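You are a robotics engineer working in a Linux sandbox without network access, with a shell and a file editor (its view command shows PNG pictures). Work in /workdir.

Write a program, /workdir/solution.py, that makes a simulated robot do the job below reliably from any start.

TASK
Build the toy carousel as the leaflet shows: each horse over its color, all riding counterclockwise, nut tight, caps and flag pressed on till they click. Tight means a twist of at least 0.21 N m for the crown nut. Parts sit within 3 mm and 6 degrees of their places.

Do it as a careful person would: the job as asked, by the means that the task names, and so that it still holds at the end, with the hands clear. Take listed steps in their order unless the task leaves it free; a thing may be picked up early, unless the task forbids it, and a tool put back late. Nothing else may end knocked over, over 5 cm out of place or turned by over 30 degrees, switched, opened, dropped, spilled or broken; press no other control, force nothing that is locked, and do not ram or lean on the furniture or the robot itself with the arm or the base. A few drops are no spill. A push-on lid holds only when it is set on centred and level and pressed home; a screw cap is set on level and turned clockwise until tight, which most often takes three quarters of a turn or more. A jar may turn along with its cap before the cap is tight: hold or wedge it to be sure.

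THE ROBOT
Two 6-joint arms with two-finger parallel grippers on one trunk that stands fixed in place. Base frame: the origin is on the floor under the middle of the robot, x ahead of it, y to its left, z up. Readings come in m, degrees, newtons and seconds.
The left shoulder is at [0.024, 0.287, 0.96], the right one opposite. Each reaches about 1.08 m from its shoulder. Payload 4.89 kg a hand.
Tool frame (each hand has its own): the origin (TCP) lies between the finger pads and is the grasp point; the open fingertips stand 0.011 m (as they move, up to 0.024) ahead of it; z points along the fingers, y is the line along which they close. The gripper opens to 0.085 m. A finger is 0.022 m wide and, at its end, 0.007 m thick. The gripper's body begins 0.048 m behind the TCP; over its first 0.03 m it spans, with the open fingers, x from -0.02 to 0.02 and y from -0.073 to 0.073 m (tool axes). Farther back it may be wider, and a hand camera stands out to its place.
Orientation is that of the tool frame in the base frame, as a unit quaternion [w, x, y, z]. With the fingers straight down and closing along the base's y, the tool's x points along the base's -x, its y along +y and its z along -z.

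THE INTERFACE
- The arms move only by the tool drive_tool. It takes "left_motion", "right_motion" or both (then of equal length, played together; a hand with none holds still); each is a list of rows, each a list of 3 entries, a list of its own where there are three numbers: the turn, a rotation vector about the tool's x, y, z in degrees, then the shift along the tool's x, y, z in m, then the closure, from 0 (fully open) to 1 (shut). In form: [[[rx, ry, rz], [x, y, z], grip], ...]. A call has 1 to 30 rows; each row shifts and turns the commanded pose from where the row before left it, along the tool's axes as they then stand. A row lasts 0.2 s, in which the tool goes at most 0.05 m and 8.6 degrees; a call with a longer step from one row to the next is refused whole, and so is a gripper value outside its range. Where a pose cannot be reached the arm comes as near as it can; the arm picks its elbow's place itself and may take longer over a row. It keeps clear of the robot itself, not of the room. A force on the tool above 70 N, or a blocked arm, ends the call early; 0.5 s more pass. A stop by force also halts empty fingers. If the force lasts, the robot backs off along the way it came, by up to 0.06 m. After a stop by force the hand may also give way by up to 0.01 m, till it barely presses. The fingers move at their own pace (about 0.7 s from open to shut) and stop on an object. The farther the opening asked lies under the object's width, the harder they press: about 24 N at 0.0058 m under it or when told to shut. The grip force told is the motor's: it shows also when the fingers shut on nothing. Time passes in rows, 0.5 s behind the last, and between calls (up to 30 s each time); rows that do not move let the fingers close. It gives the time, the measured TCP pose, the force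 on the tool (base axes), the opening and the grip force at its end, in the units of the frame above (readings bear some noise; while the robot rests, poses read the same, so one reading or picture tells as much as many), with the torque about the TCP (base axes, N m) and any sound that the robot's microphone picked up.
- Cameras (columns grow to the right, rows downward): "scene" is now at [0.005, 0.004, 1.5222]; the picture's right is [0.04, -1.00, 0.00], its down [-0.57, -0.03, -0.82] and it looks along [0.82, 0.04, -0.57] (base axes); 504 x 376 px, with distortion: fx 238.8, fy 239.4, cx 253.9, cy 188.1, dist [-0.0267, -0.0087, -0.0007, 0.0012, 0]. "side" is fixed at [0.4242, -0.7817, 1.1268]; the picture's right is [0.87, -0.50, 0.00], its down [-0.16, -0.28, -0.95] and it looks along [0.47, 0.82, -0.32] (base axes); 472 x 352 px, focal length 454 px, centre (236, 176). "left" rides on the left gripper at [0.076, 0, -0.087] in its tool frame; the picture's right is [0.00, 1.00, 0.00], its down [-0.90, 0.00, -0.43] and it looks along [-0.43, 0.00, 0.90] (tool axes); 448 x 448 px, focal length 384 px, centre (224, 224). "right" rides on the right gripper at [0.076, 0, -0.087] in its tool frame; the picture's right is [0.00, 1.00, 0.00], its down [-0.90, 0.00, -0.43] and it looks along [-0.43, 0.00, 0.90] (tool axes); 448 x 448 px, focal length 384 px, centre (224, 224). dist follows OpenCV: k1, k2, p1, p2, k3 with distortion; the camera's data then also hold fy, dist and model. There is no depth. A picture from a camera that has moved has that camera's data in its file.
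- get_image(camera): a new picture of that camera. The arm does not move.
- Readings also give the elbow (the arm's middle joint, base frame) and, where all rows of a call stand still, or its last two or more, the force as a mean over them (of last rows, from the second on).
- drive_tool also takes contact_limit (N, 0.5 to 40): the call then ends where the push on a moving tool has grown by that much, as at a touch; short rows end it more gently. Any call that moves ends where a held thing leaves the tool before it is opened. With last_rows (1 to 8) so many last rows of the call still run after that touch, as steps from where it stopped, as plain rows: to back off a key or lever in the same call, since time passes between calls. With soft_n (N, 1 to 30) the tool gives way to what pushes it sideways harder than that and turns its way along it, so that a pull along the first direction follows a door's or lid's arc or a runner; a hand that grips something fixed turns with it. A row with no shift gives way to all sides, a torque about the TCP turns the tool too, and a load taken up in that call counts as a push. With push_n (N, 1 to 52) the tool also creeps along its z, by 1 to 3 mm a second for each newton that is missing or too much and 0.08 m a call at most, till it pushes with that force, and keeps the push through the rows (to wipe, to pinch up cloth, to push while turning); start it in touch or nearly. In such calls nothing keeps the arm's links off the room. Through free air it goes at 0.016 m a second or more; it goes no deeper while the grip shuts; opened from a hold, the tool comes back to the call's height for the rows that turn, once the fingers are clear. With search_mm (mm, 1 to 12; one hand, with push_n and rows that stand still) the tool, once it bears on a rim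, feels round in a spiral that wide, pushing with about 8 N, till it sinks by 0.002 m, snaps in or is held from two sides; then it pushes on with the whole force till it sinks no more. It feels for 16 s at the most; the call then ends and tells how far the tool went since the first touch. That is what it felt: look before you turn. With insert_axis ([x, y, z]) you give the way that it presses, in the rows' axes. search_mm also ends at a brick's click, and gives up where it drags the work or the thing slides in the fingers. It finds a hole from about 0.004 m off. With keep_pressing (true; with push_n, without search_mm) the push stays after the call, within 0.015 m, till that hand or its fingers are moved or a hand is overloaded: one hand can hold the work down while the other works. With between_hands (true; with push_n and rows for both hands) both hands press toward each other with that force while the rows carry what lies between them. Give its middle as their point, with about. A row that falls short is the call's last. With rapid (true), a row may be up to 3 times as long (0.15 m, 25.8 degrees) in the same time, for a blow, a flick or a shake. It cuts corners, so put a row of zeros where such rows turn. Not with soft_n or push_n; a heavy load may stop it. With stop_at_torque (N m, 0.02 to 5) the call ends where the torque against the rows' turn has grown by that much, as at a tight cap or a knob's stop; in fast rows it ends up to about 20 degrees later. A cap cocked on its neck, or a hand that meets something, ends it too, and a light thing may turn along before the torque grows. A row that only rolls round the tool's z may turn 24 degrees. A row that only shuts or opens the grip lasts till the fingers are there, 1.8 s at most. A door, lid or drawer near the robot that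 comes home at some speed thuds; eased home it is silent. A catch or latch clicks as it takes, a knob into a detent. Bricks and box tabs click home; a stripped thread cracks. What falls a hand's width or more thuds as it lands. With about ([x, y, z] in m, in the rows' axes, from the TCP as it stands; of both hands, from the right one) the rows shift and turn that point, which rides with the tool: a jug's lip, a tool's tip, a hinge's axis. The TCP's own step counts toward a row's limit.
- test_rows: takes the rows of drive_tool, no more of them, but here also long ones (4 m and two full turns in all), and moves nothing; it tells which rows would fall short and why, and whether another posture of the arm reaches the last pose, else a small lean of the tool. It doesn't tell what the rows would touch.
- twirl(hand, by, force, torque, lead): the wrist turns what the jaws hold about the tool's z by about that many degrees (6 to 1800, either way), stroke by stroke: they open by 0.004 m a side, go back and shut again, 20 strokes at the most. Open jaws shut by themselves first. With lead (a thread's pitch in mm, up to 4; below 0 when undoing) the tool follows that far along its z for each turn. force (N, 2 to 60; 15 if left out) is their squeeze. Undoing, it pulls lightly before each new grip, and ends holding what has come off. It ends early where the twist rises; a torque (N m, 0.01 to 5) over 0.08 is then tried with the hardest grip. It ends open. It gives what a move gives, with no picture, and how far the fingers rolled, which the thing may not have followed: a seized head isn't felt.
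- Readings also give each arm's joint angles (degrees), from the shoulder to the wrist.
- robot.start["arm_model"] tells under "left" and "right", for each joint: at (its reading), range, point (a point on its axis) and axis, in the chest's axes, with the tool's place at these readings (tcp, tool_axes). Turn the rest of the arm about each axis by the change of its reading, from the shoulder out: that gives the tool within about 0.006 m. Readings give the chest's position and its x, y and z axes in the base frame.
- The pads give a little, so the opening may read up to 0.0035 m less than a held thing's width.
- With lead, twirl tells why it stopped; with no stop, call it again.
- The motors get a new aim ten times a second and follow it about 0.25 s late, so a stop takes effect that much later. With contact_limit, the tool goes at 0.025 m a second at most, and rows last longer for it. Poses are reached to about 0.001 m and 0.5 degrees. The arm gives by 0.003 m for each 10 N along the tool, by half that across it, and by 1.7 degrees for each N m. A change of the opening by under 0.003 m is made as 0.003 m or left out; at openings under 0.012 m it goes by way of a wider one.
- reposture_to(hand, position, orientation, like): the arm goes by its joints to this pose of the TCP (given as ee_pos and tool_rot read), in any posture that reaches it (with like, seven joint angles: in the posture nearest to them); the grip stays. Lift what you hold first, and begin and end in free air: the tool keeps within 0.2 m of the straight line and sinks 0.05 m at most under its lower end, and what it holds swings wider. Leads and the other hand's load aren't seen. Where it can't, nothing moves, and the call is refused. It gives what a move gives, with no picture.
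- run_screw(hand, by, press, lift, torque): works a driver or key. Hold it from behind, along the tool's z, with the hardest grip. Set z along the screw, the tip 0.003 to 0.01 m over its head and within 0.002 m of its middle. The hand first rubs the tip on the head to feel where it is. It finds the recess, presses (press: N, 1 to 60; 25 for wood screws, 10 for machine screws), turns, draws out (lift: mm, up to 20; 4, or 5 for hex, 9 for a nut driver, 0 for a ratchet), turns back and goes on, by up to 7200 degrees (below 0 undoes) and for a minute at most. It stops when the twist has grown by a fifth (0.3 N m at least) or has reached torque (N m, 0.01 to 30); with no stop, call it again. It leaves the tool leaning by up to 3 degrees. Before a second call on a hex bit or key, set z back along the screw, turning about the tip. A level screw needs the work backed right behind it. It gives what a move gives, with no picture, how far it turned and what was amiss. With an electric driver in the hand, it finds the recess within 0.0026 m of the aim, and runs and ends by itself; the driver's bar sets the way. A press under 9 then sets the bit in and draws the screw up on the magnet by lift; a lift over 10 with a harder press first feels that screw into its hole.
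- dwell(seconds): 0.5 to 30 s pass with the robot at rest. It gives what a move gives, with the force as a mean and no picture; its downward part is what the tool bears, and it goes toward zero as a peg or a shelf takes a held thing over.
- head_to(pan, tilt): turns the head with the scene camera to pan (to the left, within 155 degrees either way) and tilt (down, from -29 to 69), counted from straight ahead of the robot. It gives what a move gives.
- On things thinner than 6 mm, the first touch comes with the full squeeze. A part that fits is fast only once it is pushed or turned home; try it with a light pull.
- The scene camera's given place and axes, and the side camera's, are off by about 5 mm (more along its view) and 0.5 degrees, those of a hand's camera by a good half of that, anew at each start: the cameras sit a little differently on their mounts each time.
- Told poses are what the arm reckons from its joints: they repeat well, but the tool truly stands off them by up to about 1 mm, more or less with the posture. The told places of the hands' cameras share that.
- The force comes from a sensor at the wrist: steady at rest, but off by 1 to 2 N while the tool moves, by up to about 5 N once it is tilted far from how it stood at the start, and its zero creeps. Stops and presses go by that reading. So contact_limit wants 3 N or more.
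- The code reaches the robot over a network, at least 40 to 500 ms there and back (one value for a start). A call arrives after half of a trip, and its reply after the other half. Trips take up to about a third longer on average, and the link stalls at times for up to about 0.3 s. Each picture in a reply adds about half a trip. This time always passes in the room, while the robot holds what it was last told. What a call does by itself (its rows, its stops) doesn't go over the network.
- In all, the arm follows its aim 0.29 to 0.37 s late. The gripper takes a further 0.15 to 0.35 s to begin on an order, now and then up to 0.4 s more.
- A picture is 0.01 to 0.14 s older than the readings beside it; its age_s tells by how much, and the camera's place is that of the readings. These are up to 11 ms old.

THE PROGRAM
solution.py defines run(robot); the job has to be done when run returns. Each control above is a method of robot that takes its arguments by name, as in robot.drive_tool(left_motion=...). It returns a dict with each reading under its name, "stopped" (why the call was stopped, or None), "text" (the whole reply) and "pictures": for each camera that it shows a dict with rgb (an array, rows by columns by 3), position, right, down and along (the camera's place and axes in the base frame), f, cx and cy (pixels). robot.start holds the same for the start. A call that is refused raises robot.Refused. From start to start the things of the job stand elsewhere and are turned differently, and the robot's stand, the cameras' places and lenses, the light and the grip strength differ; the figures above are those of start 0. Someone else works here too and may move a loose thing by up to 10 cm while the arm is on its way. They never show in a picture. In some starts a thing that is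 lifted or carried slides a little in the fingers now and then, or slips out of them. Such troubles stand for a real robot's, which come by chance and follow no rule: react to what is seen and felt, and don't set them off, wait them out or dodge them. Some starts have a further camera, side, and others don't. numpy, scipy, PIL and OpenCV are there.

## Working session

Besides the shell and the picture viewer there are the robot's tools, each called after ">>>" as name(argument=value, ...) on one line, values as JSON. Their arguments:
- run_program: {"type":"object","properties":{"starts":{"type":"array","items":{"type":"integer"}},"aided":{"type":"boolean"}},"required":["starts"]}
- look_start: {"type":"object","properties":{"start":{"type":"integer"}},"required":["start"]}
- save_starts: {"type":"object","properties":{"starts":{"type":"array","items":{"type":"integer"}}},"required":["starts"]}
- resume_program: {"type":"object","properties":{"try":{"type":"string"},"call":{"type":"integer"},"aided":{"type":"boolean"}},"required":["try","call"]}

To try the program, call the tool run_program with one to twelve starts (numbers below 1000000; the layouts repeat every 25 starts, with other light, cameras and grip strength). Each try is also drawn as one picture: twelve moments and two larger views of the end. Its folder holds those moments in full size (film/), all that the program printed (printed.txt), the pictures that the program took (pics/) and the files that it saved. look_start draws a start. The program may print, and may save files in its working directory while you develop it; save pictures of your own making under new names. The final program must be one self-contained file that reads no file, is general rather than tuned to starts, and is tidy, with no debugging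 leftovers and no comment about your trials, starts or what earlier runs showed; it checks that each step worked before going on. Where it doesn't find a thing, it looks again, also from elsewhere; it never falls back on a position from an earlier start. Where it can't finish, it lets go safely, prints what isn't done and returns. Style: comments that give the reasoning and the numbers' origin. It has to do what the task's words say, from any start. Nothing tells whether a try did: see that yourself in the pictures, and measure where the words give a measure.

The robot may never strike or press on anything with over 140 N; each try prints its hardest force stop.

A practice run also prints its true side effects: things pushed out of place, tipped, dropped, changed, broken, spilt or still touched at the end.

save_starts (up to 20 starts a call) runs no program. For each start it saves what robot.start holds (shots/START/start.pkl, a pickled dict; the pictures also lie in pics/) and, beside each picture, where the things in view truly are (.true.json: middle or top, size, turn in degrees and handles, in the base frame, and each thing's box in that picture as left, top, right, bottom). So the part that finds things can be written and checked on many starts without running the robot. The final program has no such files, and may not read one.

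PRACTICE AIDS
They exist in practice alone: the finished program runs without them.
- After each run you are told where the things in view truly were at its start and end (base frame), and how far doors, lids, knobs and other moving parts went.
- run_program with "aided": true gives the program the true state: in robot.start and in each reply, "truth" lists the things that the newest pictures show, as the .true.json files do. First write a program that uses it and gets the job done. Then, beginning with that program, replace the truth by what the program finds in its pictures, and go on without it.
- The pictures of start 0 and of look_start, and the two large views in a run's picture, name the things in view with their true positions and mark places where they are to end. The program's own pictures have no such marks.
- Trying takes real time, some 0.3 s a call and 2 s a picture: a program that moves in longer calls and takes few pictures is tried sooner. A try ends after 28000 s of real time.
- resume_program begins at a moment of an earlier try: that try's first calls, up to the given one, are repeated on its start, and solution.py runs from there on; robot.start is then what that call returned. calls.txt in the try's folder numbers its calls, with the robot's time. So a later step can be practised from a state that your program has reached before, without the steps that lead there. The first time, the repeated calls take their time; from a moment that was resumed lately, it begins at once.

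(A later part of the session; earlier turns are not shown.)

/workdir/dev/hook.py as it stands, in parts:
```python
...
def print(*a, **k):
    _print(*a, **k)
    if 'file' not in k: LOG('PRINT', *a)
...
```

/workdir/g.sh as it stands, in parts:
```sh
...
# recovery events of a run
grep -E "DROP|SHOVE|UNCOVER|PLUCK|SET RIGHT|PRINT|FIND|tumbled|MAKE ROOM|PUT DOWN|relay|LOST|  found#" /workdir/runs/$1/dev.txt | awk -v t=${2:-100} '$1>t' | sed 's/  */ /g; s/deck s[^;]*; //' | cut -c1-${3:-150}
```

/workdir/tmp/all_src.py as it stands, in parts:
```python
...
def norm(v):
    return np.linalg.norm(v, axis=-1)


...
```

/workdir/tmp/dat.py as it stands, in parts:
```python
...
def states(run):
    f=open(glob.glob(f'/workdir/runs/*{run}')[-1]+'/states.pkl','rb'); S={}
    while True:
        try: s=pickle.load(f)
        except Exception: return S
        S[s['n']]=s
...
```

View /workdir/tmp/a.png

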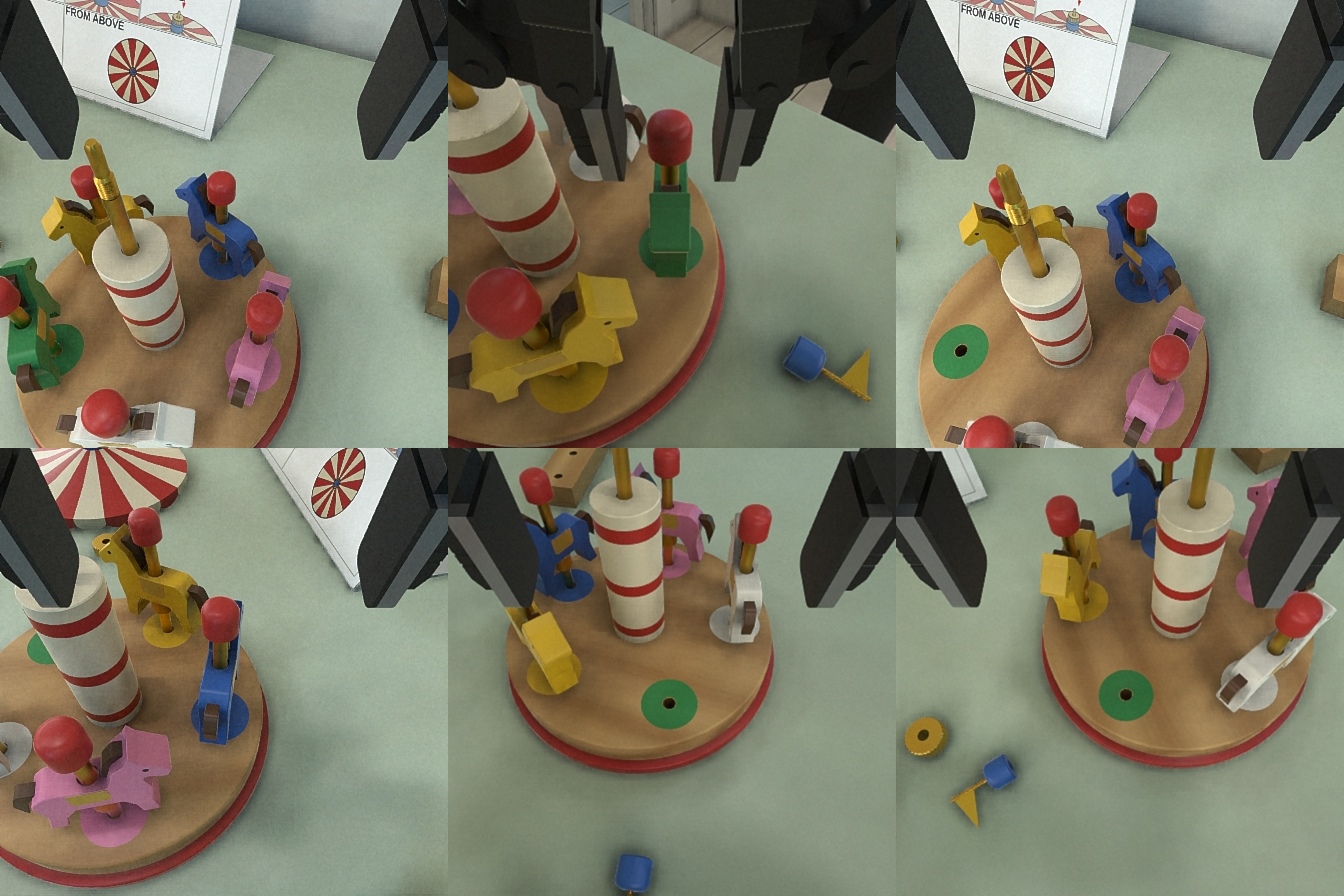

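```bash
cd /workdir; cat src/e_plan.py
```

```text
# ---------------------------------------------------------------------------------------
# Planning: which hand takes a part how, and by which way it goes.
# ---------------------------------------------------------------------------------------

# Where the pads may meet each kind of part (mm): the point, the part's width there, the turns
# that the closing line may have from the part's y, and how far the tips may go past the point.
# The first hold is the best: a pole along the pads' whole length doesn't turn in them. The
# pennant stands aslant between them, so that the camera doesn't see it edge on.
ACROSS, EITHER_WAY, ENDWISE = [(0, 0, 0)], [(0, 0, 0), (0, 0, 180)], [(90, 0, 0), (-90, 0, 0)]
HOLDS = {
    'column': [((0, 0, 94), 38, ACROSS, (10,))],
    'pole': [((0, 0, 77), 7.8, ACROSS, (17,)), ((0, 0, 93), 7.8, ACROSS, (12,))],
    'horse': [((x, 0, 30), 16, EITHER_WAY, (8,)) for x in (0, -21, 21)],
    'cap': [((0, 0, 8), 17.5, ACROSS, (4, 2.5))],
    'canopy': [((0, 0, 52), 29.7, ACROSS, (7, 5, 3))],
    'nut': [((0, 0, 7.5), 27, ACROSS, (5, 3.5, 2))],
    'flag': [((0, 0, 8), 19, [(0, 0, 25), (0, 0, 205)], (4, 2.5))],
    'deck': [((0, 0, 168), 7.5, [(0, 0, turn) for turn in range(0, 360, 20)], (10,))],
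}
# Further holds for a fallen part: wherever it lies free along its length, cap and nut by their
# ends, and a horse by chest and tail, by rump and hind feet, or by the head.
LYING_HOLDS = {
    'column': [((0, 0, z), 38, ACROSS, (10,)) for z in (72, 52, 28)],
    'pole': [((0, 0, 49), 14.3, ACROSS, (5, 3.5, 2))]
    + [((0, 0, z), 7.8, ACROSS, (9, 5)) for z in (97, 70, 20)],
    'horse': [((-5, 0, 27), 63, [(0, 0, 90), (0, 0, -90)], (8, 5, 3)),
              ((-22, 0, 19.5), 39, ENDWISE, (6, 3)),
              ((23, 0, 54), 16, EITHER_WAY, (6, 3))],
    'cap': [((0, 0, 8.2), 16.5, ENDWISE, (4, 2.5))],
    'nut': [((0, 0, 6.3), 12.6, ENDWISE, (7, 4))],
}
ROOM = 14 * MM          # the fingers go down this much wider than the part (or half that),
RELEASE = 9 * MM        # and let go by this much
STEEPEST = 56           # degrees from straight down; beyond it the wrist nears the table
SLANT = 0.55            # the sine of how far the closing line may be off level
HEADINGS = np.arange(0, 360, 10.0)
STRAYS = 0.1            # how far someone else may move a thing
GOOD = 12               # a plan that costs less has room to spare


class Move:
    """One carry: the arm, the part's pose in its tool frame, the part's width between the
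    pads, how wide the fingers go down round it, and its pose afterwards."""

    def __init__(self, cost, part, arm=None, grasp=None, width=None, opening=None, to=None):
        self.cost, self.part, self.arm = cost, part, arm
        self.grasp, self.width, self.opening, self.to = grasp, width, opening, to
        self.is_relay = False


def cheapest(moves):
    return min(filter(None, moves), key=lambda move: move.cost, default=None)


def grasps(kind, upright):
    """Yields, for each hold and turn of the closing line, the part's width, the line's direction,
    and tool poses in the part's frame (pitches about the line x spots on the pads) with costs."""
    holds = HOLDS[kind] + ([] if upright else LYING_HOLDS.get(kind, []))
    for rank, (point, width, turns, depths) in enumerate(holds):
        x, depth = np.array(list(product((0, -3, 3, -6, 6), depths))).T
        cost = abs(x) / 12 + (depths[0] - depth) / 4 + 3 * (rank > 0)
        on_pad = pose(place=-np.c_[x * MM, 0 * x, fingertip(width * MM) - depth * MM])
        pitched = tool_at(np.zeros(3), 0, np.arange(-172.5, 181, 7.5))[:, None] @ on_pad
        for line in pose(turns, np.array(point) * MM):
            yield width * MM, line[:3, 1], line @ pitched, cost


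def level_spins(part, T, line):
    """Groups of turns about the bore by which a part at T is held with the closing line fairly
    level; within a group the hand leans alike."""
    if not has_heading(part, T):
        return [HEADINGS]
    spins = np.zeros(1)
    if part.kind != 'horse' and not is_upright(T) and abs(line[2]) < 0.5:
        spins = bearing(T[2, :2]) - bearing(line) + np.arange(0, 360, 45)
    return spins[abs(spin(spins)[:, :3, :3] @ line @ T[2, :3]) < SLANT, None]


def balls_of(part, T):
    return np.c_[put(T, part.shape.balls[:, :3]), part.shape.balls[:, 3]]


class Planner:
    """Knows where the things are, and finds poses and ways among them."""

    def __init__(self, robot):
        self.arms = [Arm(robot, 'left'), Arm(robot, 'right')]
        self.parts = make_kit()
        self.deck, self.canopy, self.rack = self.parts[:3]
        self.table = 0.74       # a usual table's height, till the cameras have measured it
        self.caution = []       # further posts, where unseen things may stand
        self.cells = grid((0.4, -0.8), (1.1, 0.8), 0.01)
        self.bare = np.zeros(self.cells.shape[:2], bool)    # cells that showed the table's top

    def kind(self, kind):
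        return [part for part in self.parts if part.kind == kind]

    def relocate(self, part, T):
        """A part takes along what it carries."""
        for rider in self.parts:
            if rider.on is part:
                rider.pose = T @ inv(part.pose) @ rider.pose
        part.pose = T

    def set_on(self, part):
        """A part's pose on the carousel: at its seat, or short of it if it is not yet fast."""
        short = 0 if part.fast else STEPS[part.kind][2] * MM
        return self.deck.pose @ seat_of(part.kind, part.disc) @ shift(z=short)

    def pole_at(self, T):
        """The mounted pole that a part at T is on, in a list; it passes between the fingers."""
        return [pole for pole in self.kind('pole')
                if pole.on is self.deck and norm(pole.pose[:2, 3] - T[:2, 3]) < 0.01]

    def posts(self, *without):
        without = [*without, *(arm.load for arm in self.arms)]
        return np.vstack([np.zeros((0, 4)), *self.caution] + [
            p.posts() for p in self.parts
            if p.pose is not None and p not in without and (p.on is None or p.on not in without)])

    def gaps(self, arm, joints, balls, posts):
        """The least gap to things and to the table, for each posture."""
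        T, links = arm.posture(joints)
        centres = np.concatenate([put(T, balls[:, :3]), links], -2)
        radii = np.r_[balls[:, 3], np.full(links.shape[-2], 0.07)]
        return clearance(centres, radii, posts), (centres[..., 2] - radii).min(-1) - self.table

    def rate(self, arm, T, openings, posts, rise=0.0, margin=1.5 * MM):
        """The cost of tool poses: inf where the arm can't stand there or rise from there."""
        joints, above = arm.joints(T), arm.joints(moved(T, rise * UP))
        tilt = 180 - lean(T)
        # The other arm waits beyond 0.45 m on its own side, and a wall may be near.
        wrist = -arm.side * (T[:, 1, 3] - arm.hand * T[:, 1, 2])
        fine = (arm.reaches(joints) & arm.reaches(above) & (tilt < STEEPEST + 1.5 - margin / MM)
                & (abs(joints[:, 5] - above[:, 5]) < 90) & (wrist > -0.28) & (wrist < 0.72))
        cost = np.full(len(T), np.inf)
        if fine.any():
            balls = np.vstack([hand_balls(w) for w in openings])
            gap, floor = self.gaps(arm, joints[fine], balls, posts)
            elbow = np.minimum(joints[fine, 2], above[fine, 2] + 5)
            # A camera on the upper side of a leaning hand sees little past the held part.
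            cost[fine] = np.where(
                (gap > margin) & (floor > margin - 0.3 * MM),
                (tilt[fine] / 35) ** 2 + 2 * np.maximum(T[fine, 2, 0], 0)
                + (np.maximum(32 - elbow, 0) / 14) ** 2 + (np.maximum(9 - gap / MM, 0) / 4) ** 2
                + (joints[fine, 5] / 200) ** 2 + np.maximum(-wrist[fine], 0) * 3, np.inf)
        return cost

    def best_pose(self, T, openings, posts, rise):
        """The arm and the one of the tool poses T that suit best; None if there are none."""
        cost = np.array([self.rate(arm, T, openings, posts, rise) for arm in self.arms])
        arm, index = np.unravel_index(cost.argmin(), cost.shape)
        return (self.arms[arm], T[index]) if np.isfinite(cost.min()) else None

    def carry(self, part, start, to, rise):
        """The best way to take a part from the pose start to the pose to in one grasp.
        rise is how far above its new place it has to come in."""
        around, others = (self.posts(part, *self.pole_at(T)) for T in (start, to))
        if part.kind != 'flag':     # a finger that meets its pennant only rolls it over
            around = np.vstack([around, part.posts(start) - (0, 0, 0, 2 * MM * (lean(start) > 8)),
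                                *(p.posts() for p in self.parts if p.on is part)])
        floors = np.maximum(put(np.array([start, to]), part.shape.corners)[..., 2].min(1),
                            self.table) + 1.5 * MM
        best = Move(np.inf, part)
        for width, line, holds, costs in grasps(part.kind, is_upright(start)):
            pads, taken = hand_balls(width)[:15], level_spins(part, start, line)
            # Only a round part may end turned about its bore in another way than it was.
            pairs = (zip(taken, taken) if has_heading(part, shift()) else
                     product(taken, level_spins(part, to, line)))
            for one, other in pairs:
                picks, places = start @ spin(one), to @ spin(other)
                ends = np.array([picks[0], places[0]])[:, None, None] @ holds
                slant = abs(ends[:, 0, 0, 2, 1])
                # The pads keep off what the part rests on, so it may be let go up to 4 mm high.
                lows = (put(ends, pads[:, :3])[..., 2] - pads[:, 3]).min(-1)
                high = np.maximum(floors[1] - lows[1], 0)
                fine = ((lows[0] > floors[0]) & (high < 4 * MM) & (slant.max() < SLANT)
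                        & (lean(ends).min(0) > 180 - STEEPEST))
                own = np.where(fine, costs + high / (3 * MM) + 10 * slant @ slant, np.inf)
                for i, j in enumerate(own.argmin(1)):
                    hold, stops = holds[i, j], moved(places, high[i, j] * UP)
                    for arm, room in product(self.arms, (ROOM, ROOM / 2)):
                        cost = own[i, j] + GOOD * (room < ROOM)
                        if cost >= best.cost:
                            continue
                        a = self.rate(arm, picks @ hold, (width + room,), around, 0.05)
                        if cost + a.min() >= best.cost:
                            continue
                        b = self.rate(arm, stops @ hold, (width, width + RELEASE), others, rise)
                        if part.kind == 'cap':
                            # Seen along its horse, a pole's tip is hidden or hard to make out.
                            b += 3 * ((stops @ hold)[:, :3, 1] @ to[:3, 1]) ** 8
                        cost, turn = cost + a.min() + 1.5 * b.min(), spin(one[a.argmin()])
                        if cost < best.cost:
                            best = Move(cost, part, arm, inv(turn @ hold), width, width + room,
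                                        stops[b.argmin()] @ inv(turn))
        return best if best.arm else None

    def can_take(self, part):
        return self.carry(part, part.pose, part.pose, 0) is not None

    def over_rod(self, deck_pose, height):
        """Upright tool poses on the rod's axis, with the tips that far over the table."""
        return tool_at(deck_pose[:3, 3] + (height + fingertip(27 * MM)) * UP, HEADINGS)

    def is_near(self, deck_pose, elbow):
        """Whether an arm stands upright over the rod with its elbow still bent by that much."""
        poses = self.over_rod(deck_pose, ROD_END.height - 10 * MM)
        return any((arm.reaches(joints) & (joints[:, 2] > elbow)).any()
                   for arm in self.arms for joints in [arm.joints(poses)])

    def is_table(self, point):
        return self.bare[norm(self.cells - point[:2]) < 0.02].any()

    def spots(self, part, reserved=()):
        """Some places on the table for a part that are free, also of the reserved posts; those
        that both arms reach well come first."""
        room = part.shape.radius + 0.02
        cells = self.cells[cv2.distanceTransform(np.uint8(self.bare), cv2.DIST_L2, 5) > room * 100]
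        for x, y, _, radius in [*self.posts(part), *reserved]:
            cells = cells[norm(cells - (x, y)) > radius + room + 0.01]
        cells, spots = cells[np.argsort(norm((cells - (0.66, 0)) * (1.5, 1)))], []
        while len(cells) and len(spots) < 5:
            spots.append(np.r_[cells[0], self.table])
            cells = cells[norm(cells - cells[0]) > 0.07]
        return spots

    def relay(self, part, to, rise):
        """A carry to a stop on the table, from which the part gets on: there it changes hands,
        or is taken anew. A fallen part is stood up; if need be it is first laid on its side,
        or let go so aslant that it topples there."""
        T = part.pose
        if not (self.can_take(part) and self.carry(part, to, to, rise)):
            return None
        move = None if part.kind == 'pole' else self.stopover(part, stood_up(T), to, rise)
        if move or part.kind == 'canopy' or is_upright(T) and part.kind != 'pole':
            return move
        side = stood_up(T, T[2, :3] * (part.kind != 'horse', 1, 0) + (0, 1e-6, 0))
        move = self.stopover(part, side, to, rise)
        if move is None and not is_upright(T):
            move = self.aside(part, T @ pose(turn_of(inv(T) @ side) / 3))
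        return move

    def stopover(self, part, rest, to, rise):
        """The best carry to a free spot where the part rests like that, at any heading."""
        best = None
        # Three stops should do; if it takes more, other spots are tried.
        for spot in self.spots(part)[part.stops // 3 % 4:]:
            for heading in range(0, 360, 30) if has_heading(part, rest) else [0]:
                stop, onward = set_down(part.shape, spin(heading) @ rest, spot), (to, rise)
                if not is_upright(stop) and part.kind != 'pole':
                    onward = set_down(part.shape, stood_up(stop), spot), 0.03
                first = self.carry(part, part.pose, stop, 0.03)
                second = first and self.carry(part, stop, *onward)
                if second:
                    first.cost += second.cost + 4
                    first.is_relay, best = True, cheapest([best, first])
            if best and best.cost < GOOD + 10:
                break
        return best

    def direct(self, part, to, rise):
        """A carry straight to the carousel. A hold that turns a part over is shallow, so it
        is used there only for a pole, which can't be stood up elsewhere."""
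        if is_upright(part.pose) or part.kind == 'pole':
            return self.carry(part, part.pose, to, rise)
        return None

    def in_the_way(self, part, T, margin):
        """The loose things that would be within margin of a part at T, the nearest first."""
        own = part.posts(T)
        gaps = {p: (norm(own[:, None, :2] - posts[:, :2]) - own[:, 3:] - posts[:, 3]).min()
                for p in self.parts if p is not part and p.on is None for posts in [p.posts()]}
        return sorted((p for p in gaps if gaps[p] < margin), key=gaps.get)

    def aside(self, part, rest, reserved=()):
        """The best carry to any free spot, where the part is let go like that."""
        spots = self.spots(part, reserved)[:3] if self.can_take(part) else []
        move = cheapest(self.carry(part, part.pose, set_down(part.shape, T, spot), 0.03)
                        for spot in spots for T in turned(part, rest)[::3])
        if move:
            move.cost, move.is_relay = move.cost + 3 * GOOD, True
        return move

    def would_help(self, part, thing, T):
        """Whether the part could be taken if the thing were at T."""
        was = thing.pose
        self.relocate(thing, T)
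        helps = self.can_take(part)
        self.relocate(thing, was)
        return helps

    def make_room(self, part):
        """A carry of something else that keeps the hands from a part: of a small thing to a
        free spot, or of the deck, with all that is on it, the least way that helps."""
        deck, blind = self.deck, []
        for thing in self.in_the_way(part, part.pose, 0.1):
            if thing.kind in STEPS and (move := self.aside(thing, thing.pose)):
                if self.would_help(part, thing, move.to):
                    return move
                blind.append(move)
        if not self.canopy.on and 0.1 < norm((part.middle() - deck.pose[:3, 3])[:2]) < 0.3:
            for far, way in product((0.04, 0.08, 0.12), spin(HEADINGS[::3])[:, :3, 0]):
                T = moved(deck.pose, far * way)
                if (self.is_near(T, 17) and self.is_table(T[:3, 3] + 0.12 * way)
                        and not self.in_the_way(deck, T, 4 * MM) and self.would_help(part, deck, T)
                        and (move := self.carry(deck, deck.pose, T, 0.03))):
                    return move
        return blind[0] if blind else None

    def stroke(self, part):
        """A stroke of the shut fingers that pushes a part out to where it can be taken: the
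        arm, and the tool's poses at both ends. None if there is none."""
        was, balls, posts = part.pose, balls_of(part, part.pose), self.posts(part)
        floor = max(put(was, part.shape.corners)[:, 2].min(), self.table)
        heart = np.r_[put(was, part.shape.heart[None])[0, :2], floor + 3 * MM]
        tips = np.concatenate([tool_at(heart, HEADINGS, tilt) for tilt in (0, 20, 35, 50, -20)])
        tips = tips @ shift(z=-fingertip(0))
        tips = moved(tips, abs(tips[:, 2, :1]) * 11 * MM * UP)      # half a fingertip's width
        for length in (0.04, 0.08):
            strokes = []
            for way in spin(HEADINGS[::2])[:, :3, 0]:
                steps = np.linspace(0, length, 5)[:, None] * way
                gaps = clearance(balls[:, :3] + steps[:, None], balls[:, 3], posts)
                # The table has to go on well beyond, as the part may roll.
                if (gaps.min() < min(gaps[0], 3 * MM) - 1.5 * MM
                        or not self.is_table(heart + (length + 0.07) * way)):
                    continue
                back = way * ((balls[:, :3] - heart) @ way - balls[:, 3] - 15 * MM).min()
                for arm in self.arms:
                    cost = self.rate(arm, moved(tips, back), (0,), self.posts(), 0.05)
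                    for step in steps[1:] + 8 * MM * way:
                        cost += self.rate(arm, moved(tips, back + step), (0,), posts, 0.05)
                    strokes.append((cost.min(), arm, moved(tips[cost.argmin()], back), way))
            for cost, arm, start, way in sorted(strokes, key=lambda stroke: stroke[0]):
                if np.isfinite(cost) and self.would_help(part, part, moved(was, length * way)):
                    return arm, start, moved(start, (length + 8 * MM) * way)
        return None

    def viewpoint(self, arm, target, distance, heading=0.0, tilt=0.0):
        """A tool pose whose camera looks at target from about that far; None if there is
        none. The heading counts from the direction in which the arm reaches out."""
        T = tool_at(target, bearing(target - arm.base) + heading, tilt)
        farther = distance + np.array([0, 0.03, 0.06, 0.1, 0.14])[:, None]
        T = T @ pose(place=-CAMERA_PLACE - CAMERA_AXIS * farther)
        fine = np.isfinite(self.rate(arm, T, (WIDE_OPEN,), self.posts(), margin=15 * MM))
        return T[fine][0] if fine.any() else None

    def climb(self, arm, T, height):
        """Postures that raise the tool: straight up as far as the arm reaches, and from
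        there by the shoulder alone, which swings it up and a little back."""
        count = int(np.ceil(height / 0.03))
        joints = arm.joints(moved(np.repeat(T[None], count + 1, 0),
                                  np.linspace(0, height, count + 1)[:, None] * UP))
        for i in range(1, count + 1):
            if not arm.reaches(joints[i]) or abs(joints[i] - joints[i - 1]).max() > 30:
                swing = np.degrees(height / count / (arm.upper + arm.fore))
                joints[i] = joints[i - 1] - swing * np.array([0, 1, 0, 1, 0, 0])
        return joints

    def raised(self, arm, T, height):
        return arm.posture(self.climb(arm, T, height)[-1])[0]

    def route(self, arm, goal, opening):
        """Tool poses up, and from there across and down to goal, no higher than it takes to
        pass everything by 12 mm. What slips out of the fingers then doesn't fall far."""
        balls = [hand_balls(arm.opening), hand_balls(opening)]
        balls = np.vstack(balls + ([balls_of(arm.load, arm.grasp)] if arm.load else []))
        posts = np.vstack([self.posts()] + [p.posts() + (0, 0, 0, STRAYS) for p in self.parts
                                            if p.lost and p.pose is not None])
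        if np.isnan(arm.joints(np.array([arm.aim, goal]))).any():
            raise Trouble('a pose is out of reach')
        heights = (0, 0.02, 0.045, 0.075, 0.11, 0.15, 0.2, 0.26, 0.32)
        ups, downs = ([(h, joints) for h in heights for joints in [self.climb(arm, T, h)]
                       if np.min(self.gaps(arm, joints[-1], balls, posts)) > 12 * MM]
                      for T in (arm.aim, goal))
        for _, up, down in sorted(((a + 1.1 * b, up, down[::-1]) for a, up in ups
                                   for b, down in downs), key=lambda way: way[0]):
            across = arm.sweep(up[-1], down[0])
            way = np.linspace(up[-1], down[0], 3 * len(across) + 1)
            if np.min(self.gaps(arm, way, balls, posts)) > 12 * MM:
                # A row of rest at each corner keeps the lagging arm from cutting it.
                rising = arm.through([*up[1:], *up[1:][-1:]], arm.aim)
                return rising, arm.through([*across, *down[:-1][:1], *down[1:]],
                                           (rising or [arm.aim])[-1])
        raise Trouble('there is no free way')

    def go(self, arm, goal, opening=None):
        """Move an arm, with the other one out of the way."""
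        for other in self.arms:
            if other is not arm:
                self.park(other)
        self.travel(arm, goal, arm.opening if opening is None else opening)

    def park(self, arm):
        """Beside the table's front corner, where the other arm doesn't come."""
        place = np.array([0.48, -0.52 * arm.side, 1.04])
        if norm(arm.aim[:3, 3] - place) > 0.02:
            self.travel(arm, tool_at(place), arm.opening)

    def travel(self, arm, goal, opening):
        rising, onward = self.route(arm, goal, opening)
        if opening != arm.opening:
            # The fingers move only once they are clear of what they have let go.
            if rising:
                arm.play(rising, rest=0)
            arm.set_opening(opening)
            rising = []
        arm.play(rising + onward)
```

```bash
cd /workdir; grep -n "green" runs/027_start105/dev.txt | sed 's/  */ /g' | awk '$2<760' | cut -c1-100 | head -20; echo; sed -n '/PLAN green horse/,/PLAN cap/p' runs/027_start105/dev.txt | sed 's/  */ /g' | cut -c1-330 | head -24; grep "look#75" runs/027_start105/dev.txt | tr ';' '\n'; cd tmp; cat > t.py <<'EOF'
from dat import *
S=states('027_start105')
for n in range(40,77):
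    tr=[a for a in S[n]['truth'] or [] if a['name']=='carousel horse' and norm(np.array(a['centre'][:2])-(0.777,0.043))<0.02 and a['centre'][2]>0.79]
    if tr: print(n,round(S[n]['t']),tr[0]['centre'],tr[0]['yaw'],tr[0]['tilt'])
EOF
OMP_NUM_THREADS=1 python t.py
```

```text
7: 40.7 found#11 green horse [ 721.6 -356.1 739.7] lean 0 E[-0.7 1.3 0.3] t0 y-180
48: 237.9 PLAN pole green right cost 0.5 tilt 8/8 0.4s
54: 267.8 look#37 r c122 0.5s deck s0.99 h0.59 n130 d[-0.2 -0.1 -0.1] l0.0 E[ 0.2 -0.2 -0.2] t0 y-1 
84: 429.7 PLAN green horse green right cost 1.7 tilt 22/23 0.4s
85: 436.6 look#51 r c194 0.4s green horse s0.58 h1.00 n208 d[-0.5 1. 0. ] l0.0 E[-1.2 2.3 0.3] t0 y-
87: 448.6 look#52 r c199 1.2s *green horse s0.68 h0.91 n128 d[-0.7 -0.5 1.5] l1.2 E[-0.9 -1.2 -1.6] 
90: 468.7 look#53 r c207 4.6s deck s0.99 h0.37 n74 d[-0.1 0.1 0.4] l0.0 E[-0.1 -0.1 -0.1] t0 y-1 ; g
136: 648.1 PLAN cap green right cost 3.1 tilt 15/15 1.3s
139: 666.0 look#69 r c298 0.5s *cap@green s1.00 h0.62 n24 d[ 0. -0. -0.1] l0.6 E[ 0.9 0.4 -0.3] t0 ;
140: 668.0 look#70 r c300 0.5s *cap@green s0.97 h0.60 n24 d[ 0.1 0. -0.2] l0.2 E[-0.3 0.4 -0.6] t0 ;
147: 685.7 look#71 r c310 0.4s deck s0.99 h0.19 n39 d[-0.1 -0.1 -0.2] l0.0 E[ 0.2 0.2 -0.9] t0 y-0 ;
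159: 728.5 look#75 r c333 1.5s deck s0.99 h0.68 n130 d[-0.2 -0. -0.2] l0.0 E[ 0.3 -0.1 -0.3] t0 y-1 
160: 742.5 look#76 l c337 0.6s deck s1.00 h0.61 n102 d[-0. -0.3 0.7] l0.0 E[ 0.3 -0.4 0.3] t0 y-0 ; 

 429.7 PLAN green horse green right cost 1.7 tilt 22/23 0.4s
 436.6 look#51 r c194 0.4s green horse s0.58 h1.00 n208 d[-0.5 1. 0. ] l0.0 E[-1.2 2.3 0.3] t0 y-180
 442.8 picked w15.9
 448.6 look#52 r c199 1.2s *green horse s0.68 h0.91 n128 d[-0.7 -0.5 1.5] l1.2 E[-0.9 -1.2 -1.6] t0 y179 ; deck s0.95 h0.34 n77 d[-0.6 -0.1 -0.3] l0.0 E[ 0. -0.2 -0.5] t0 y-1 ; pole@green s0.88 h1.00 n68 d[ 0.1 0.2 -0.3] l0.4 E[ 0.7 0.5 -0.2] t0
 455.6 down4 free h 46.8 xy-entry [-0.2 -0.2] xy-seat [0.4 0.1] F [-1.9 0.8 -1.7]
 463.1 down10 free h -0.8 xy-entry [-1.6 -0.9] xy-seat [-1. -0.6] F [-1.7 1.2 2.2]
 468.7 look#53 r c207 4.6s deck s0.99 h0.37 n74 d[-0.1 0.1 0.4] l0.0 E[-0.1 -0.1 -0.1] t0 y-1 ; green horse s1.00 h0.98 n252 d[2. 2.1 0.3] l1.7 E[-0.1 0.3 -0.5] t2 y-1
 468.7 PLAN white horse white right cost 2.3 tilt 22/23 0.3s
 482.6 look#54 r c211 0.3s white horse s0.98 h1.00 n207 d[ 0.3 -0.3 0. ] l0.0 E[-0.3 -0.2 0.3] t0 y-1
 488.9 picked w15.9
 497.8 look#55 r c217 1.6s *white horse s0.87 h1.00 n137 d[-0. -0.2 -0.7] l0.1 E[ 0.3 -0.4 0.3] t0 y-0 ; deck s0.98 h0.35 n77 d[ 0.5 -0. -0.3] l0.0 E[ 0.5 -0.1 -0.4] t0 y-0 ; pole@white s0.89 h1.00 n67 d[ 0.9 0.4 -0.3] l0.6 E[ 0.2 1. -0.1] t0 ; flag s0.33 h0.80 n4 d[0. 0. 0.] l89.9 ; nut s0.49 h1.00 n6 d[0. 0. 0.] l0.0
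 501.0 look#56 r c219 1.0s *white horse s0.85 h1.00 n135 d[ 0. -0. 0.] l0.1 E[ 0.2 -0.5 0.5] t0 y-0 ; deck s1.00 h0.36 n77 d[-0.2 0. 0.1] l0.0 E[ 0.2 -0.1 -0.3] t0 y-1 ; pole@white s0.88 h1.00 n68 d[-0.3 0.1 0.1] l0.6 E[-0. 1.1 -0. ] t0 ; flag s0.17 h0.20 n2 d[0. 0. 0.] l89.9 ; nut s0.42 h1.00 n5 d[0. 0. 0.] l0.0
 508.0 down4 free h 46.7 xy-entry [ 0.1 -0.1] xy-seat [-0.4 0.9] F [ 0.2 -1. 0.2]
 515.5 down10 free h 0.5 xy-entry [ 0.4 -0.9] xy-seat [-0.1 0.1] F [-1. -0.5 5.6]
 521.2 look#57 r c227 0.8s deck s1.00 h0.38 n70 d[-0.1 -0.4 0.2] l0.0 E[ 0.1 -0.5 -0.1] t0 y-1 ; white horse s0.96 h1.00 n108 d[-0.7 -0.1 0.2] l0.2 E[-0.3 -0.1 0.5] t0 y-0 ; canopy s0.00 h1.00 n2 d[0. 0. 0.] l0.0 E[ 0.4 -0.3 -0.6] t0
 521.2 PLAN cap blue right cost 4.0 tilt 22/23 3.3s
 728.5   look#75 r c333 1.5s deck s0.99 h0.68 n130 d[-0.2 -0.  -0.2] l0.0 E[ 0.3 -0.1 -0.3] t0 y-1 
 blue horse s0.94 h0.98 n164 d[-0.1 -0.  -0.2] l0.6 E[ 0.5 -0.1  0.3] t0 y-0 
 yellow horse s0.97 h0.99 n115 d[-0.2  0.4 -0.2] l0.4 E[1.  0.2 0.3] t0 y-0 
 pink horse s1.00 h0.97 n130 d[-0.4 -0.1 -0.2] l0.1 E[-0.1  0.2  0.3] t0 y-0 
 green horse s0.77 h0.95 n170 d[-1.6 -1.1 -0.2] l0.3 E[0.7 0.2 0.3] t0 y-0 
 white horse s0.74 h0.70 n119 d[ 0.2 -0.  -0.2] l0.1 E[0.3 0.4 0.3] t0 y-0
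52 449 [0.778, 0.045, 0.896] 40.0 0
53 469 [0.78, 0.046, 0.817] 40.0 2
54 483 [0.78, 0.046, 0.817] 40.0 2
55 498 [0.78, 0.046, 0.817] 40.0 2
56 501 [0.78, 0.046, 0.817] 40.0 2
57 521 [0.78, 0.046, 0.817] 40.0 2
58 533 [0.78, 0.046, 0.817] 40.0 2
59 544 [0.78, 0.046, 0.817] 40.0 2
60 563 [0.78, 0.046, 0.817] 39.0 2
61 577 [0.78, 0.046, 0.817] 39.0 2
62 587 [0.78, 0.046, 0.817] 39.0 2
63 589 [0.78, 0.046, 0.817] 39.0 2
64 608 [0.78, 0.046, 0.817] 39.0 2
65 620 [0.78, 0.046, 0.817] 39.0 2
66 629 [0.78, 0.046, 0.817] 39.0 2
67 648 [0.78, 0.047, 0.817] 39.0 2
68 655 [0.78, 0.047, 0.817] 39.0 2
69 666 [0.78, 0.047, 0.817] 39.0 2
70 668 [0.78, 0.047, 0.817] 39.0 2
71 686 [0.778, 0.045, 0.816] 39.0 0
72 694 [0.778, 0.045, 0.816] 39.0 0
73 704 [0.778, 0.045, 0.816] 39.0 0
74 722 [0.778, 0.045, 0.816] 39.0 0
75 728 [0.778, 0.045, 0.816] 39.0 0
76 742 [0.778, 0.045, 0.816] 39.0 0
```

```bash
cd /workdir; echo 101; sed -n '/PLAN flag/,$p' runs/027_start101/dev.txt | sed 's/  */ /g' | cut -c1-250; echo; echo 102; n=$(grep -n "did not stay" runs/027_start102/dev.txt | head -1 | cut -d: -f1); sed -n "$((n-22)),$((n+42))p" runs/027_start102/dev.txt | sed 's/  */ /g; s/deck s[^;]*; //' | cut -c1-220
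```

```text
101
1078.9 PLAN flag None left cost 12.7 relay tilt 53/37 4.4s
1089.6 look#101 l c452 0.2s flag s0.99 h1.00 n148 d[1.6 0.4 2.9] l91.1
1095.6 picked w18.4
1095.6 PUT DOWN flag [632.1 -21.9 744.3]
1105.4 look#102 l c458 0.3s *flag s0.95 h0.86 n108 d[-0.5 -0.1 0.6] l0.2 ; canopy s0.00 h0.00 n0 d[0. 0. 0.] l0.0 E[1. 0.4 1.1] t0
1111.2 touch z 766.7 F [0.9 0.4 0.2]
1114.2 PLAN flag None left cost 1.6 tilt 0/0 0.4s
1121.6 look#103 l c466 0.2s flag s0.96 h1.00 n117 d[0.4 0.9 0. ] l0.0
1127.3 picked w20.1
1131.1 look#104 l c471 0.6s *flag s0.55 h0.87 n136 d[ 0.1 0.4 -2.2] l0.9 ; canopy s0.90 h0.80 n90 d[-0.7 0.3 -0. ] l0.0 E[0.3 0.7 1.1] t0
1131.1 rod [0. 0. 0.]
1137.3 down4 touch h 8.1 xy-entry [-0.7 -0.5] xy-seat [-0.7 -0.5] F [0.3 0.2 0.2]
1139.2 down8 free h 4.7 xy-entry [-0.4 -0.5] xy-seat [-0.4 -0.5] F [ 1.2 -2.2 6.1]
1140.7 down6 touch h 4.6 xy-entry [-0.4 -0.6] xy-seat [-0.4 -0.6] F [ 0.3 -0.3 2.9]
1145.0 wiggle h 4.4 F [0. 0.5 5.9]
1146.6 | 477 drive_tool heard: snap
1146.6 down8 touch h 2.4 xy-entry [-0.8 -0.8] xy-seat [-0.8 -0.8] F [-0.3 -0.2 1.7]
1149.4 look#105 l c480 0.4s canopy s0.99 h0.81 n95 d[ 0.1 0.2 -0.1] l0.0 E[0.4 0.8 1. ] t0 ; flag s0.99 h1.00 n128 d[ 3.6 -1.1 -0.1] l0.0
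1159.0 look#106 l c484 0.4s canopy s0.98 h0.81 n95 d[ 0.2 -0.8 -0.2] l0.0 E[0.6 0. 0.8] t0 ; flag s0.92 h1.00 n98 d[-0.4 0.9 -0.2] l0.0
1169.9 look#107 l c491 0.5s canopy s1.00 h0.79 n93 d[0.1 0.1 0.1] l0.0 E[0.8 0.2 0.9] t0 ; flag s0.92 h1.00 n130 d[2.7 0.4 0.1] l0.0
1169.9 SET RIGHT flag
1174.9 look#108 l c495 0.4s canopy s1.00 h0.82 n95 d[ 0. -0.2 -0.2] l0.0 E[ 0.8 -0.1 0.7] t0 ; flag s0.91 h1.00 n98 d[ 0.4 0. -0.2] l0.0
1185.4 look#109 l c502 0.5s canopy s1.00 h0.81 n96 d[0.1 0.2 0.1] l0.0 E[0.9 0.2 0.7] t0 ; flag s0.94 h1.00 n128 d[2.7 0.5 0.1] l0.0
1185.4 SET RIGHT flag
1190.4 look#110 l c506 1.9s canopy s1.00 h0.79 n96 d[-0.2 -0.1 0. ] l0.0 E[0.7 0.1 0.8] t0 ; flag s0.89 h1.00 n98 d[0. 0.2 0. ] l0.0
1202.5 look#111 l c513 0.5s canopy s1.00 h0.81 n96 d[ 0.1 0.1 -0.1] l0.0 E[ 0.8 -0.8 0.6] t0 ; flag s0.93 h1.00 n129 d[ 2.6 0.4 -0.1] l0.0
1202.5 SET RIGHT flag
1207.4 look#112 l c517 1.7s canopy s1.00 h0.81 n95 d[-0.1 0.1 -0. ] l0.0 E[ 0.6 -0.8 0.6] t0 ; flag s0.90 h1.00 n98 d[ 0.3 0.2 -0. ] l0.0
1219.2 look#113 l c524 0.5s canopy s1.00 h0.80 n94 d[ 0.3 -0.3 0.2] l0.0 E[ 1. -1. 0.8] t0 ; flag s0.96 h1.00 n129 d[2.8 0. 0.2] l0.0
1219.2 SET RIGHT flag
1224.1 look#114 l c528 1.8s canopy s0.99 h0.79 n96 d[-0.3 -0.1 -0. ] l0.0 E[ 0.7 -1.1 0.8] t0 ; flag s0.90 h1.00 n99 d[-0. 0.1 -0. ] l0.0
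1236.2 look#115 l c535 0.5s canopy s1.00 h0.81 n96 d[ 0.1 0.3 -0. ] l0.0 E[ 0.8 -0.8 0.8] t0 ; flag s0.95 h1.00 n129 d[ 2.6 0.6 -0. ] l0.0
1236.2 SET RIGHT flag
1236.2 PRESS flag
1248.3 look#116 r c539 0.4s canopy s1.00 h0.78 n99 d[-0.3 1.1 -1.9] l0.0 E[ 0.5 0.2 -1.1] t0 ; flag s0.96 h1.00 n102 d[ 0.7 -1.3 -1.9] l0.0
1253.0 touch z 975.5 F [0. 0. 2.6]
1256.6 look#117 r c544 0.4s canopy s0.98 h0.78 n104 d[-0. 0.1 0.2] l0.0 E[ 0.4 0.3 -0.9] t0 ; flag s0.95 h1.00 n107 d[-0.5 0.5 0.2] l0.0
1262.1 END cpu 119

102
 779.9 look#71 l c319 0.2s cap s1.00 h1.00 n54 d[ 2. -0.7 1.4] l0.0 E[ 2.5 -158.1 -107.7] t0
 786.8 picked w16.8
 792.0 look#72 l c324 0.6s *cap@green s0.82 h0.57 n23 d[-1.8 -0.1 -0.5] l2.0 E[-82.2 -4.7 35.7] t2 ; pole@green s0.92 h0.95 n57 d[ 0.4 -0.5 0.5] l1.1 E[1.3 0.1 1.9] t0
 794.4 look#73 l c326 0.6s *cap@green s0.87 h0.60 n27 d[-0. 0. -0.2] l0.4 E[-82.2 -3.5 35.8] t2 ; pole@green s0.95 h0.95 n58 d[ 0.1 -0.2 -0.1] l1.2 E[ 1.4 -0.1 1.7] t0
 801.3 down4 touch h 6.5 xy-entry [0.1 0.2] xy-seat [-1.5 1.3] F [0.1 0.4 1.5]
 804.3 down6 touch h 6.5 xy-entry [ 1.7 -0.7] xy-seat [0.1 0.4] F [0.4 0.4 1.9]
 808.8 wiggle h 6.4 F [0.2 0.2 4.5]
 810.5 down8 touch h 6.5 xy-entry [ 3.3 -1. ] xy-seat [1.7 0. ] F [0.1 0.2 1.5]
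 815.0 wiggle h 6.6 F [0.6 0.1 5. ]
 816.8 down10 touch h 6.4 xy-entry [ 2.6 -1.2] xy-seat [ 1. -0.2] F [ 0.2 -0.2 2.5]
 821.3 wiggle h 6.3 F [0. 0.3 4.5]
 823.1 down10 touch h 6.4 xy-entry [ 3.2 -0.9] xy-seat [1.6 0.1] F [0.1 0.3 1.9]
 827.6 wiggle h 6.6 F [0.2 0.1 4.5]
 829.6 down12 touch h 6.6 xy-entry [ 4.5 -1.2] xy-seat [ 2.9 -0.1] F [-0.4 -0.2 1.9]
 834.1 wiggle h 6.5 F [0.4 0.3 4.4]
 836.0 down12 touch h 6.5 xy-entry [ 5.5 -1.8] xy-seat [ 3.9 -0.7] F [-0.3 0. 1.9]
 837.8 push z 883.1 F [0. 0. 5.8]
 839.5 push z 883.2 F [ 0.1 0. 10. ]
 841.2 push z 883.1 F [-0.2 0.3 13.8]
 842.9 push z 883.0 F [ 0.1 -0.1 17.3]
 844.6 push z 882.7 F [-0.1 -0.2 20.7]
 848.0 look#74 l c348 0.4s cap@green s0.15 h1.00 n53 d[ 0.2 -0.1 0.2] l0.0 E[-80.7 -4.5 2.9] t2
 848.0 PRINT Trouble: the cap did not stay in its place
 848.0 FIND cap@green
 854.1 look#75 l c351 0.2s deck s0.99 h0.93 n187 d[-0.3 0. -0.8] l0.0 E[ 1.6 -0.8 0.8] t0 y0
 866.2 found#78 cap@green [830.5 130.7 788.2] lean 174 E[-55. 22. -78.] t2
 866.2 PLAN cap green left cost 4.9 tilt 22/22 0.6s
 880.1 look#79 l c361 0.2s cap s1.00 h1.00 n52 d[1.1 0.3 0. ] l0.0 E[ 1.1 -1.4 1.3] t0
 886.9 picked w17.5
 889.8 | 365 drive_tool stopped in row 10 (left hand): the held thing left the tool; the commanded pose is now the measured one
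 889.8 PRINT Trouble: the cap slipped out of the fingers
 894.3 FIND cap@green
 906.3 look#80 r c371 0.4s deck s1.00 h0.93 n119 d[-1.2 0.2 -1.3] l0.0
 919.1 found#83 cap@green [ 729. -272.4 756.3] lean 177 
 919.1 PLAN cap green right cost 22.0 relay tilt 50/38 5.6s
 935.2 look#84 r c380 0.2s cap@green s0.87 h1.00 n50 d[-0.3 -0.4 0. ] l177.3
 941.9 picked w17.8
 941.9 PUT DOWN cap [656.6 -7.5 750.3]
 948.0 look#85 r c385 0.4s *cap@green s0.72 h0.63 n50 d[ 0.4 0. -0.2] l91.9 E[ 0.1 -0.4 -0.2] t93 ; deck s1.00 h0.24 n48 d[ 0. 0.4 -0.2] l0.0 E[ 0.4 -0.2 -0.7] t0 y0
 954.5 touch z 765.9 F [-0.2 -0.6 1.8]
 958.0 FIND cap@green
 965.0 look#86 r c393 0.3s deck s0.99 h0.87 n130 d[ 0. -0.5 0.1] l0.0 E[ 0.4 -0.8 -0.5] t0 y0
 987.1 found#89 cap@green [650.5 -6.7 748.7] lean 91 E[ 0.6 -1. 0.6] t90
 987.1 PLAN cap green left cost 15.4 relay tilt 54/38 2.9s
1001.0 look#90 l c404 0.3s cap@green s1.00 h1.00 n46 d[0.8 0.8 1.4] l91.3 E[ 1.5 -0.2 1.9] t90
1008.1 picked w16.8
1008.1 PUT DOWN cap [660. 0. 742.3]
1015.0 look#91 l c409 0.4s *cap@green s1.00 h0.80 n39 d[-1.2 -0.4 0.1] l1.3 E[ 1.1 -0.5 1.3] t1 ; deck s1.00 h0.24 n30 d[ 0.7 -0.2 0.7] l0.0 E[ 1.1 -1. 1.5] t0 y0
1021.4 touch z 767.0 F [ 0.2 -1.5 0. ]
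1025.2 PLAN cap green left cost 4.1 tilt 22/22 0.8s
1029.2 look#92 l c416 0.3s cap@green s1.00 h1.00 n54 d[-0.9 1.6 0. ] l0.0 E[ 0.9 -1.1 1.3] t0
1036.2 picked w16.8
1041.3 look#93 l c421 0.6s *cap@green s0.92 h0.61 n27 d[-1.8 -0.2 0.3] l1.2 E[0.7 0.2 1.7] t1 ; pole@green s0.89 h0.93 n57 d[0.5 0.4 0.4] l0.9 E[1.3 0. 1.8] t1
1048.5 down4 free h 1.3 xy-entry [0. 0.2] xy-seat [-1.6 1. ] F [0.6 0.3 1.7]
1051.8 push z 878.2 F [-0.1 0.1 3.8]
1053.5 push z 877.9 F [ 0. -0.3 9.6]
1055.2 push z 877.6 F [ 0.2 -0.3 12.8]
1057.0 | 428 drive_tool heard: snap
1057.0 push z 876.9 F [ 0.2 0.3 15.2]
1060.6 look#94 l c431 0.4s cap@green s0.95 h1.00 n55 d[-3.4 -2.6 -0.2] l2.3 E[ 0.9 -0.9 0.6] t2
1060.6 PLAN none cap 1s
1060.6 PRINT Trouble: no way was found to bring a cap to its place
1060.6 FIND cap@green
1077.8 look#95 l c434 0.4s deck s0.99 h0.91 n169 d[-0. -0.1 -0.4] l0.0 E[ 1.7 -1.1 1.1] t0 y0
1090.2 found#98 cap@green [830.8 131. 787.7] lean 178 E[ 31. 28.7 -78.6] t2
```

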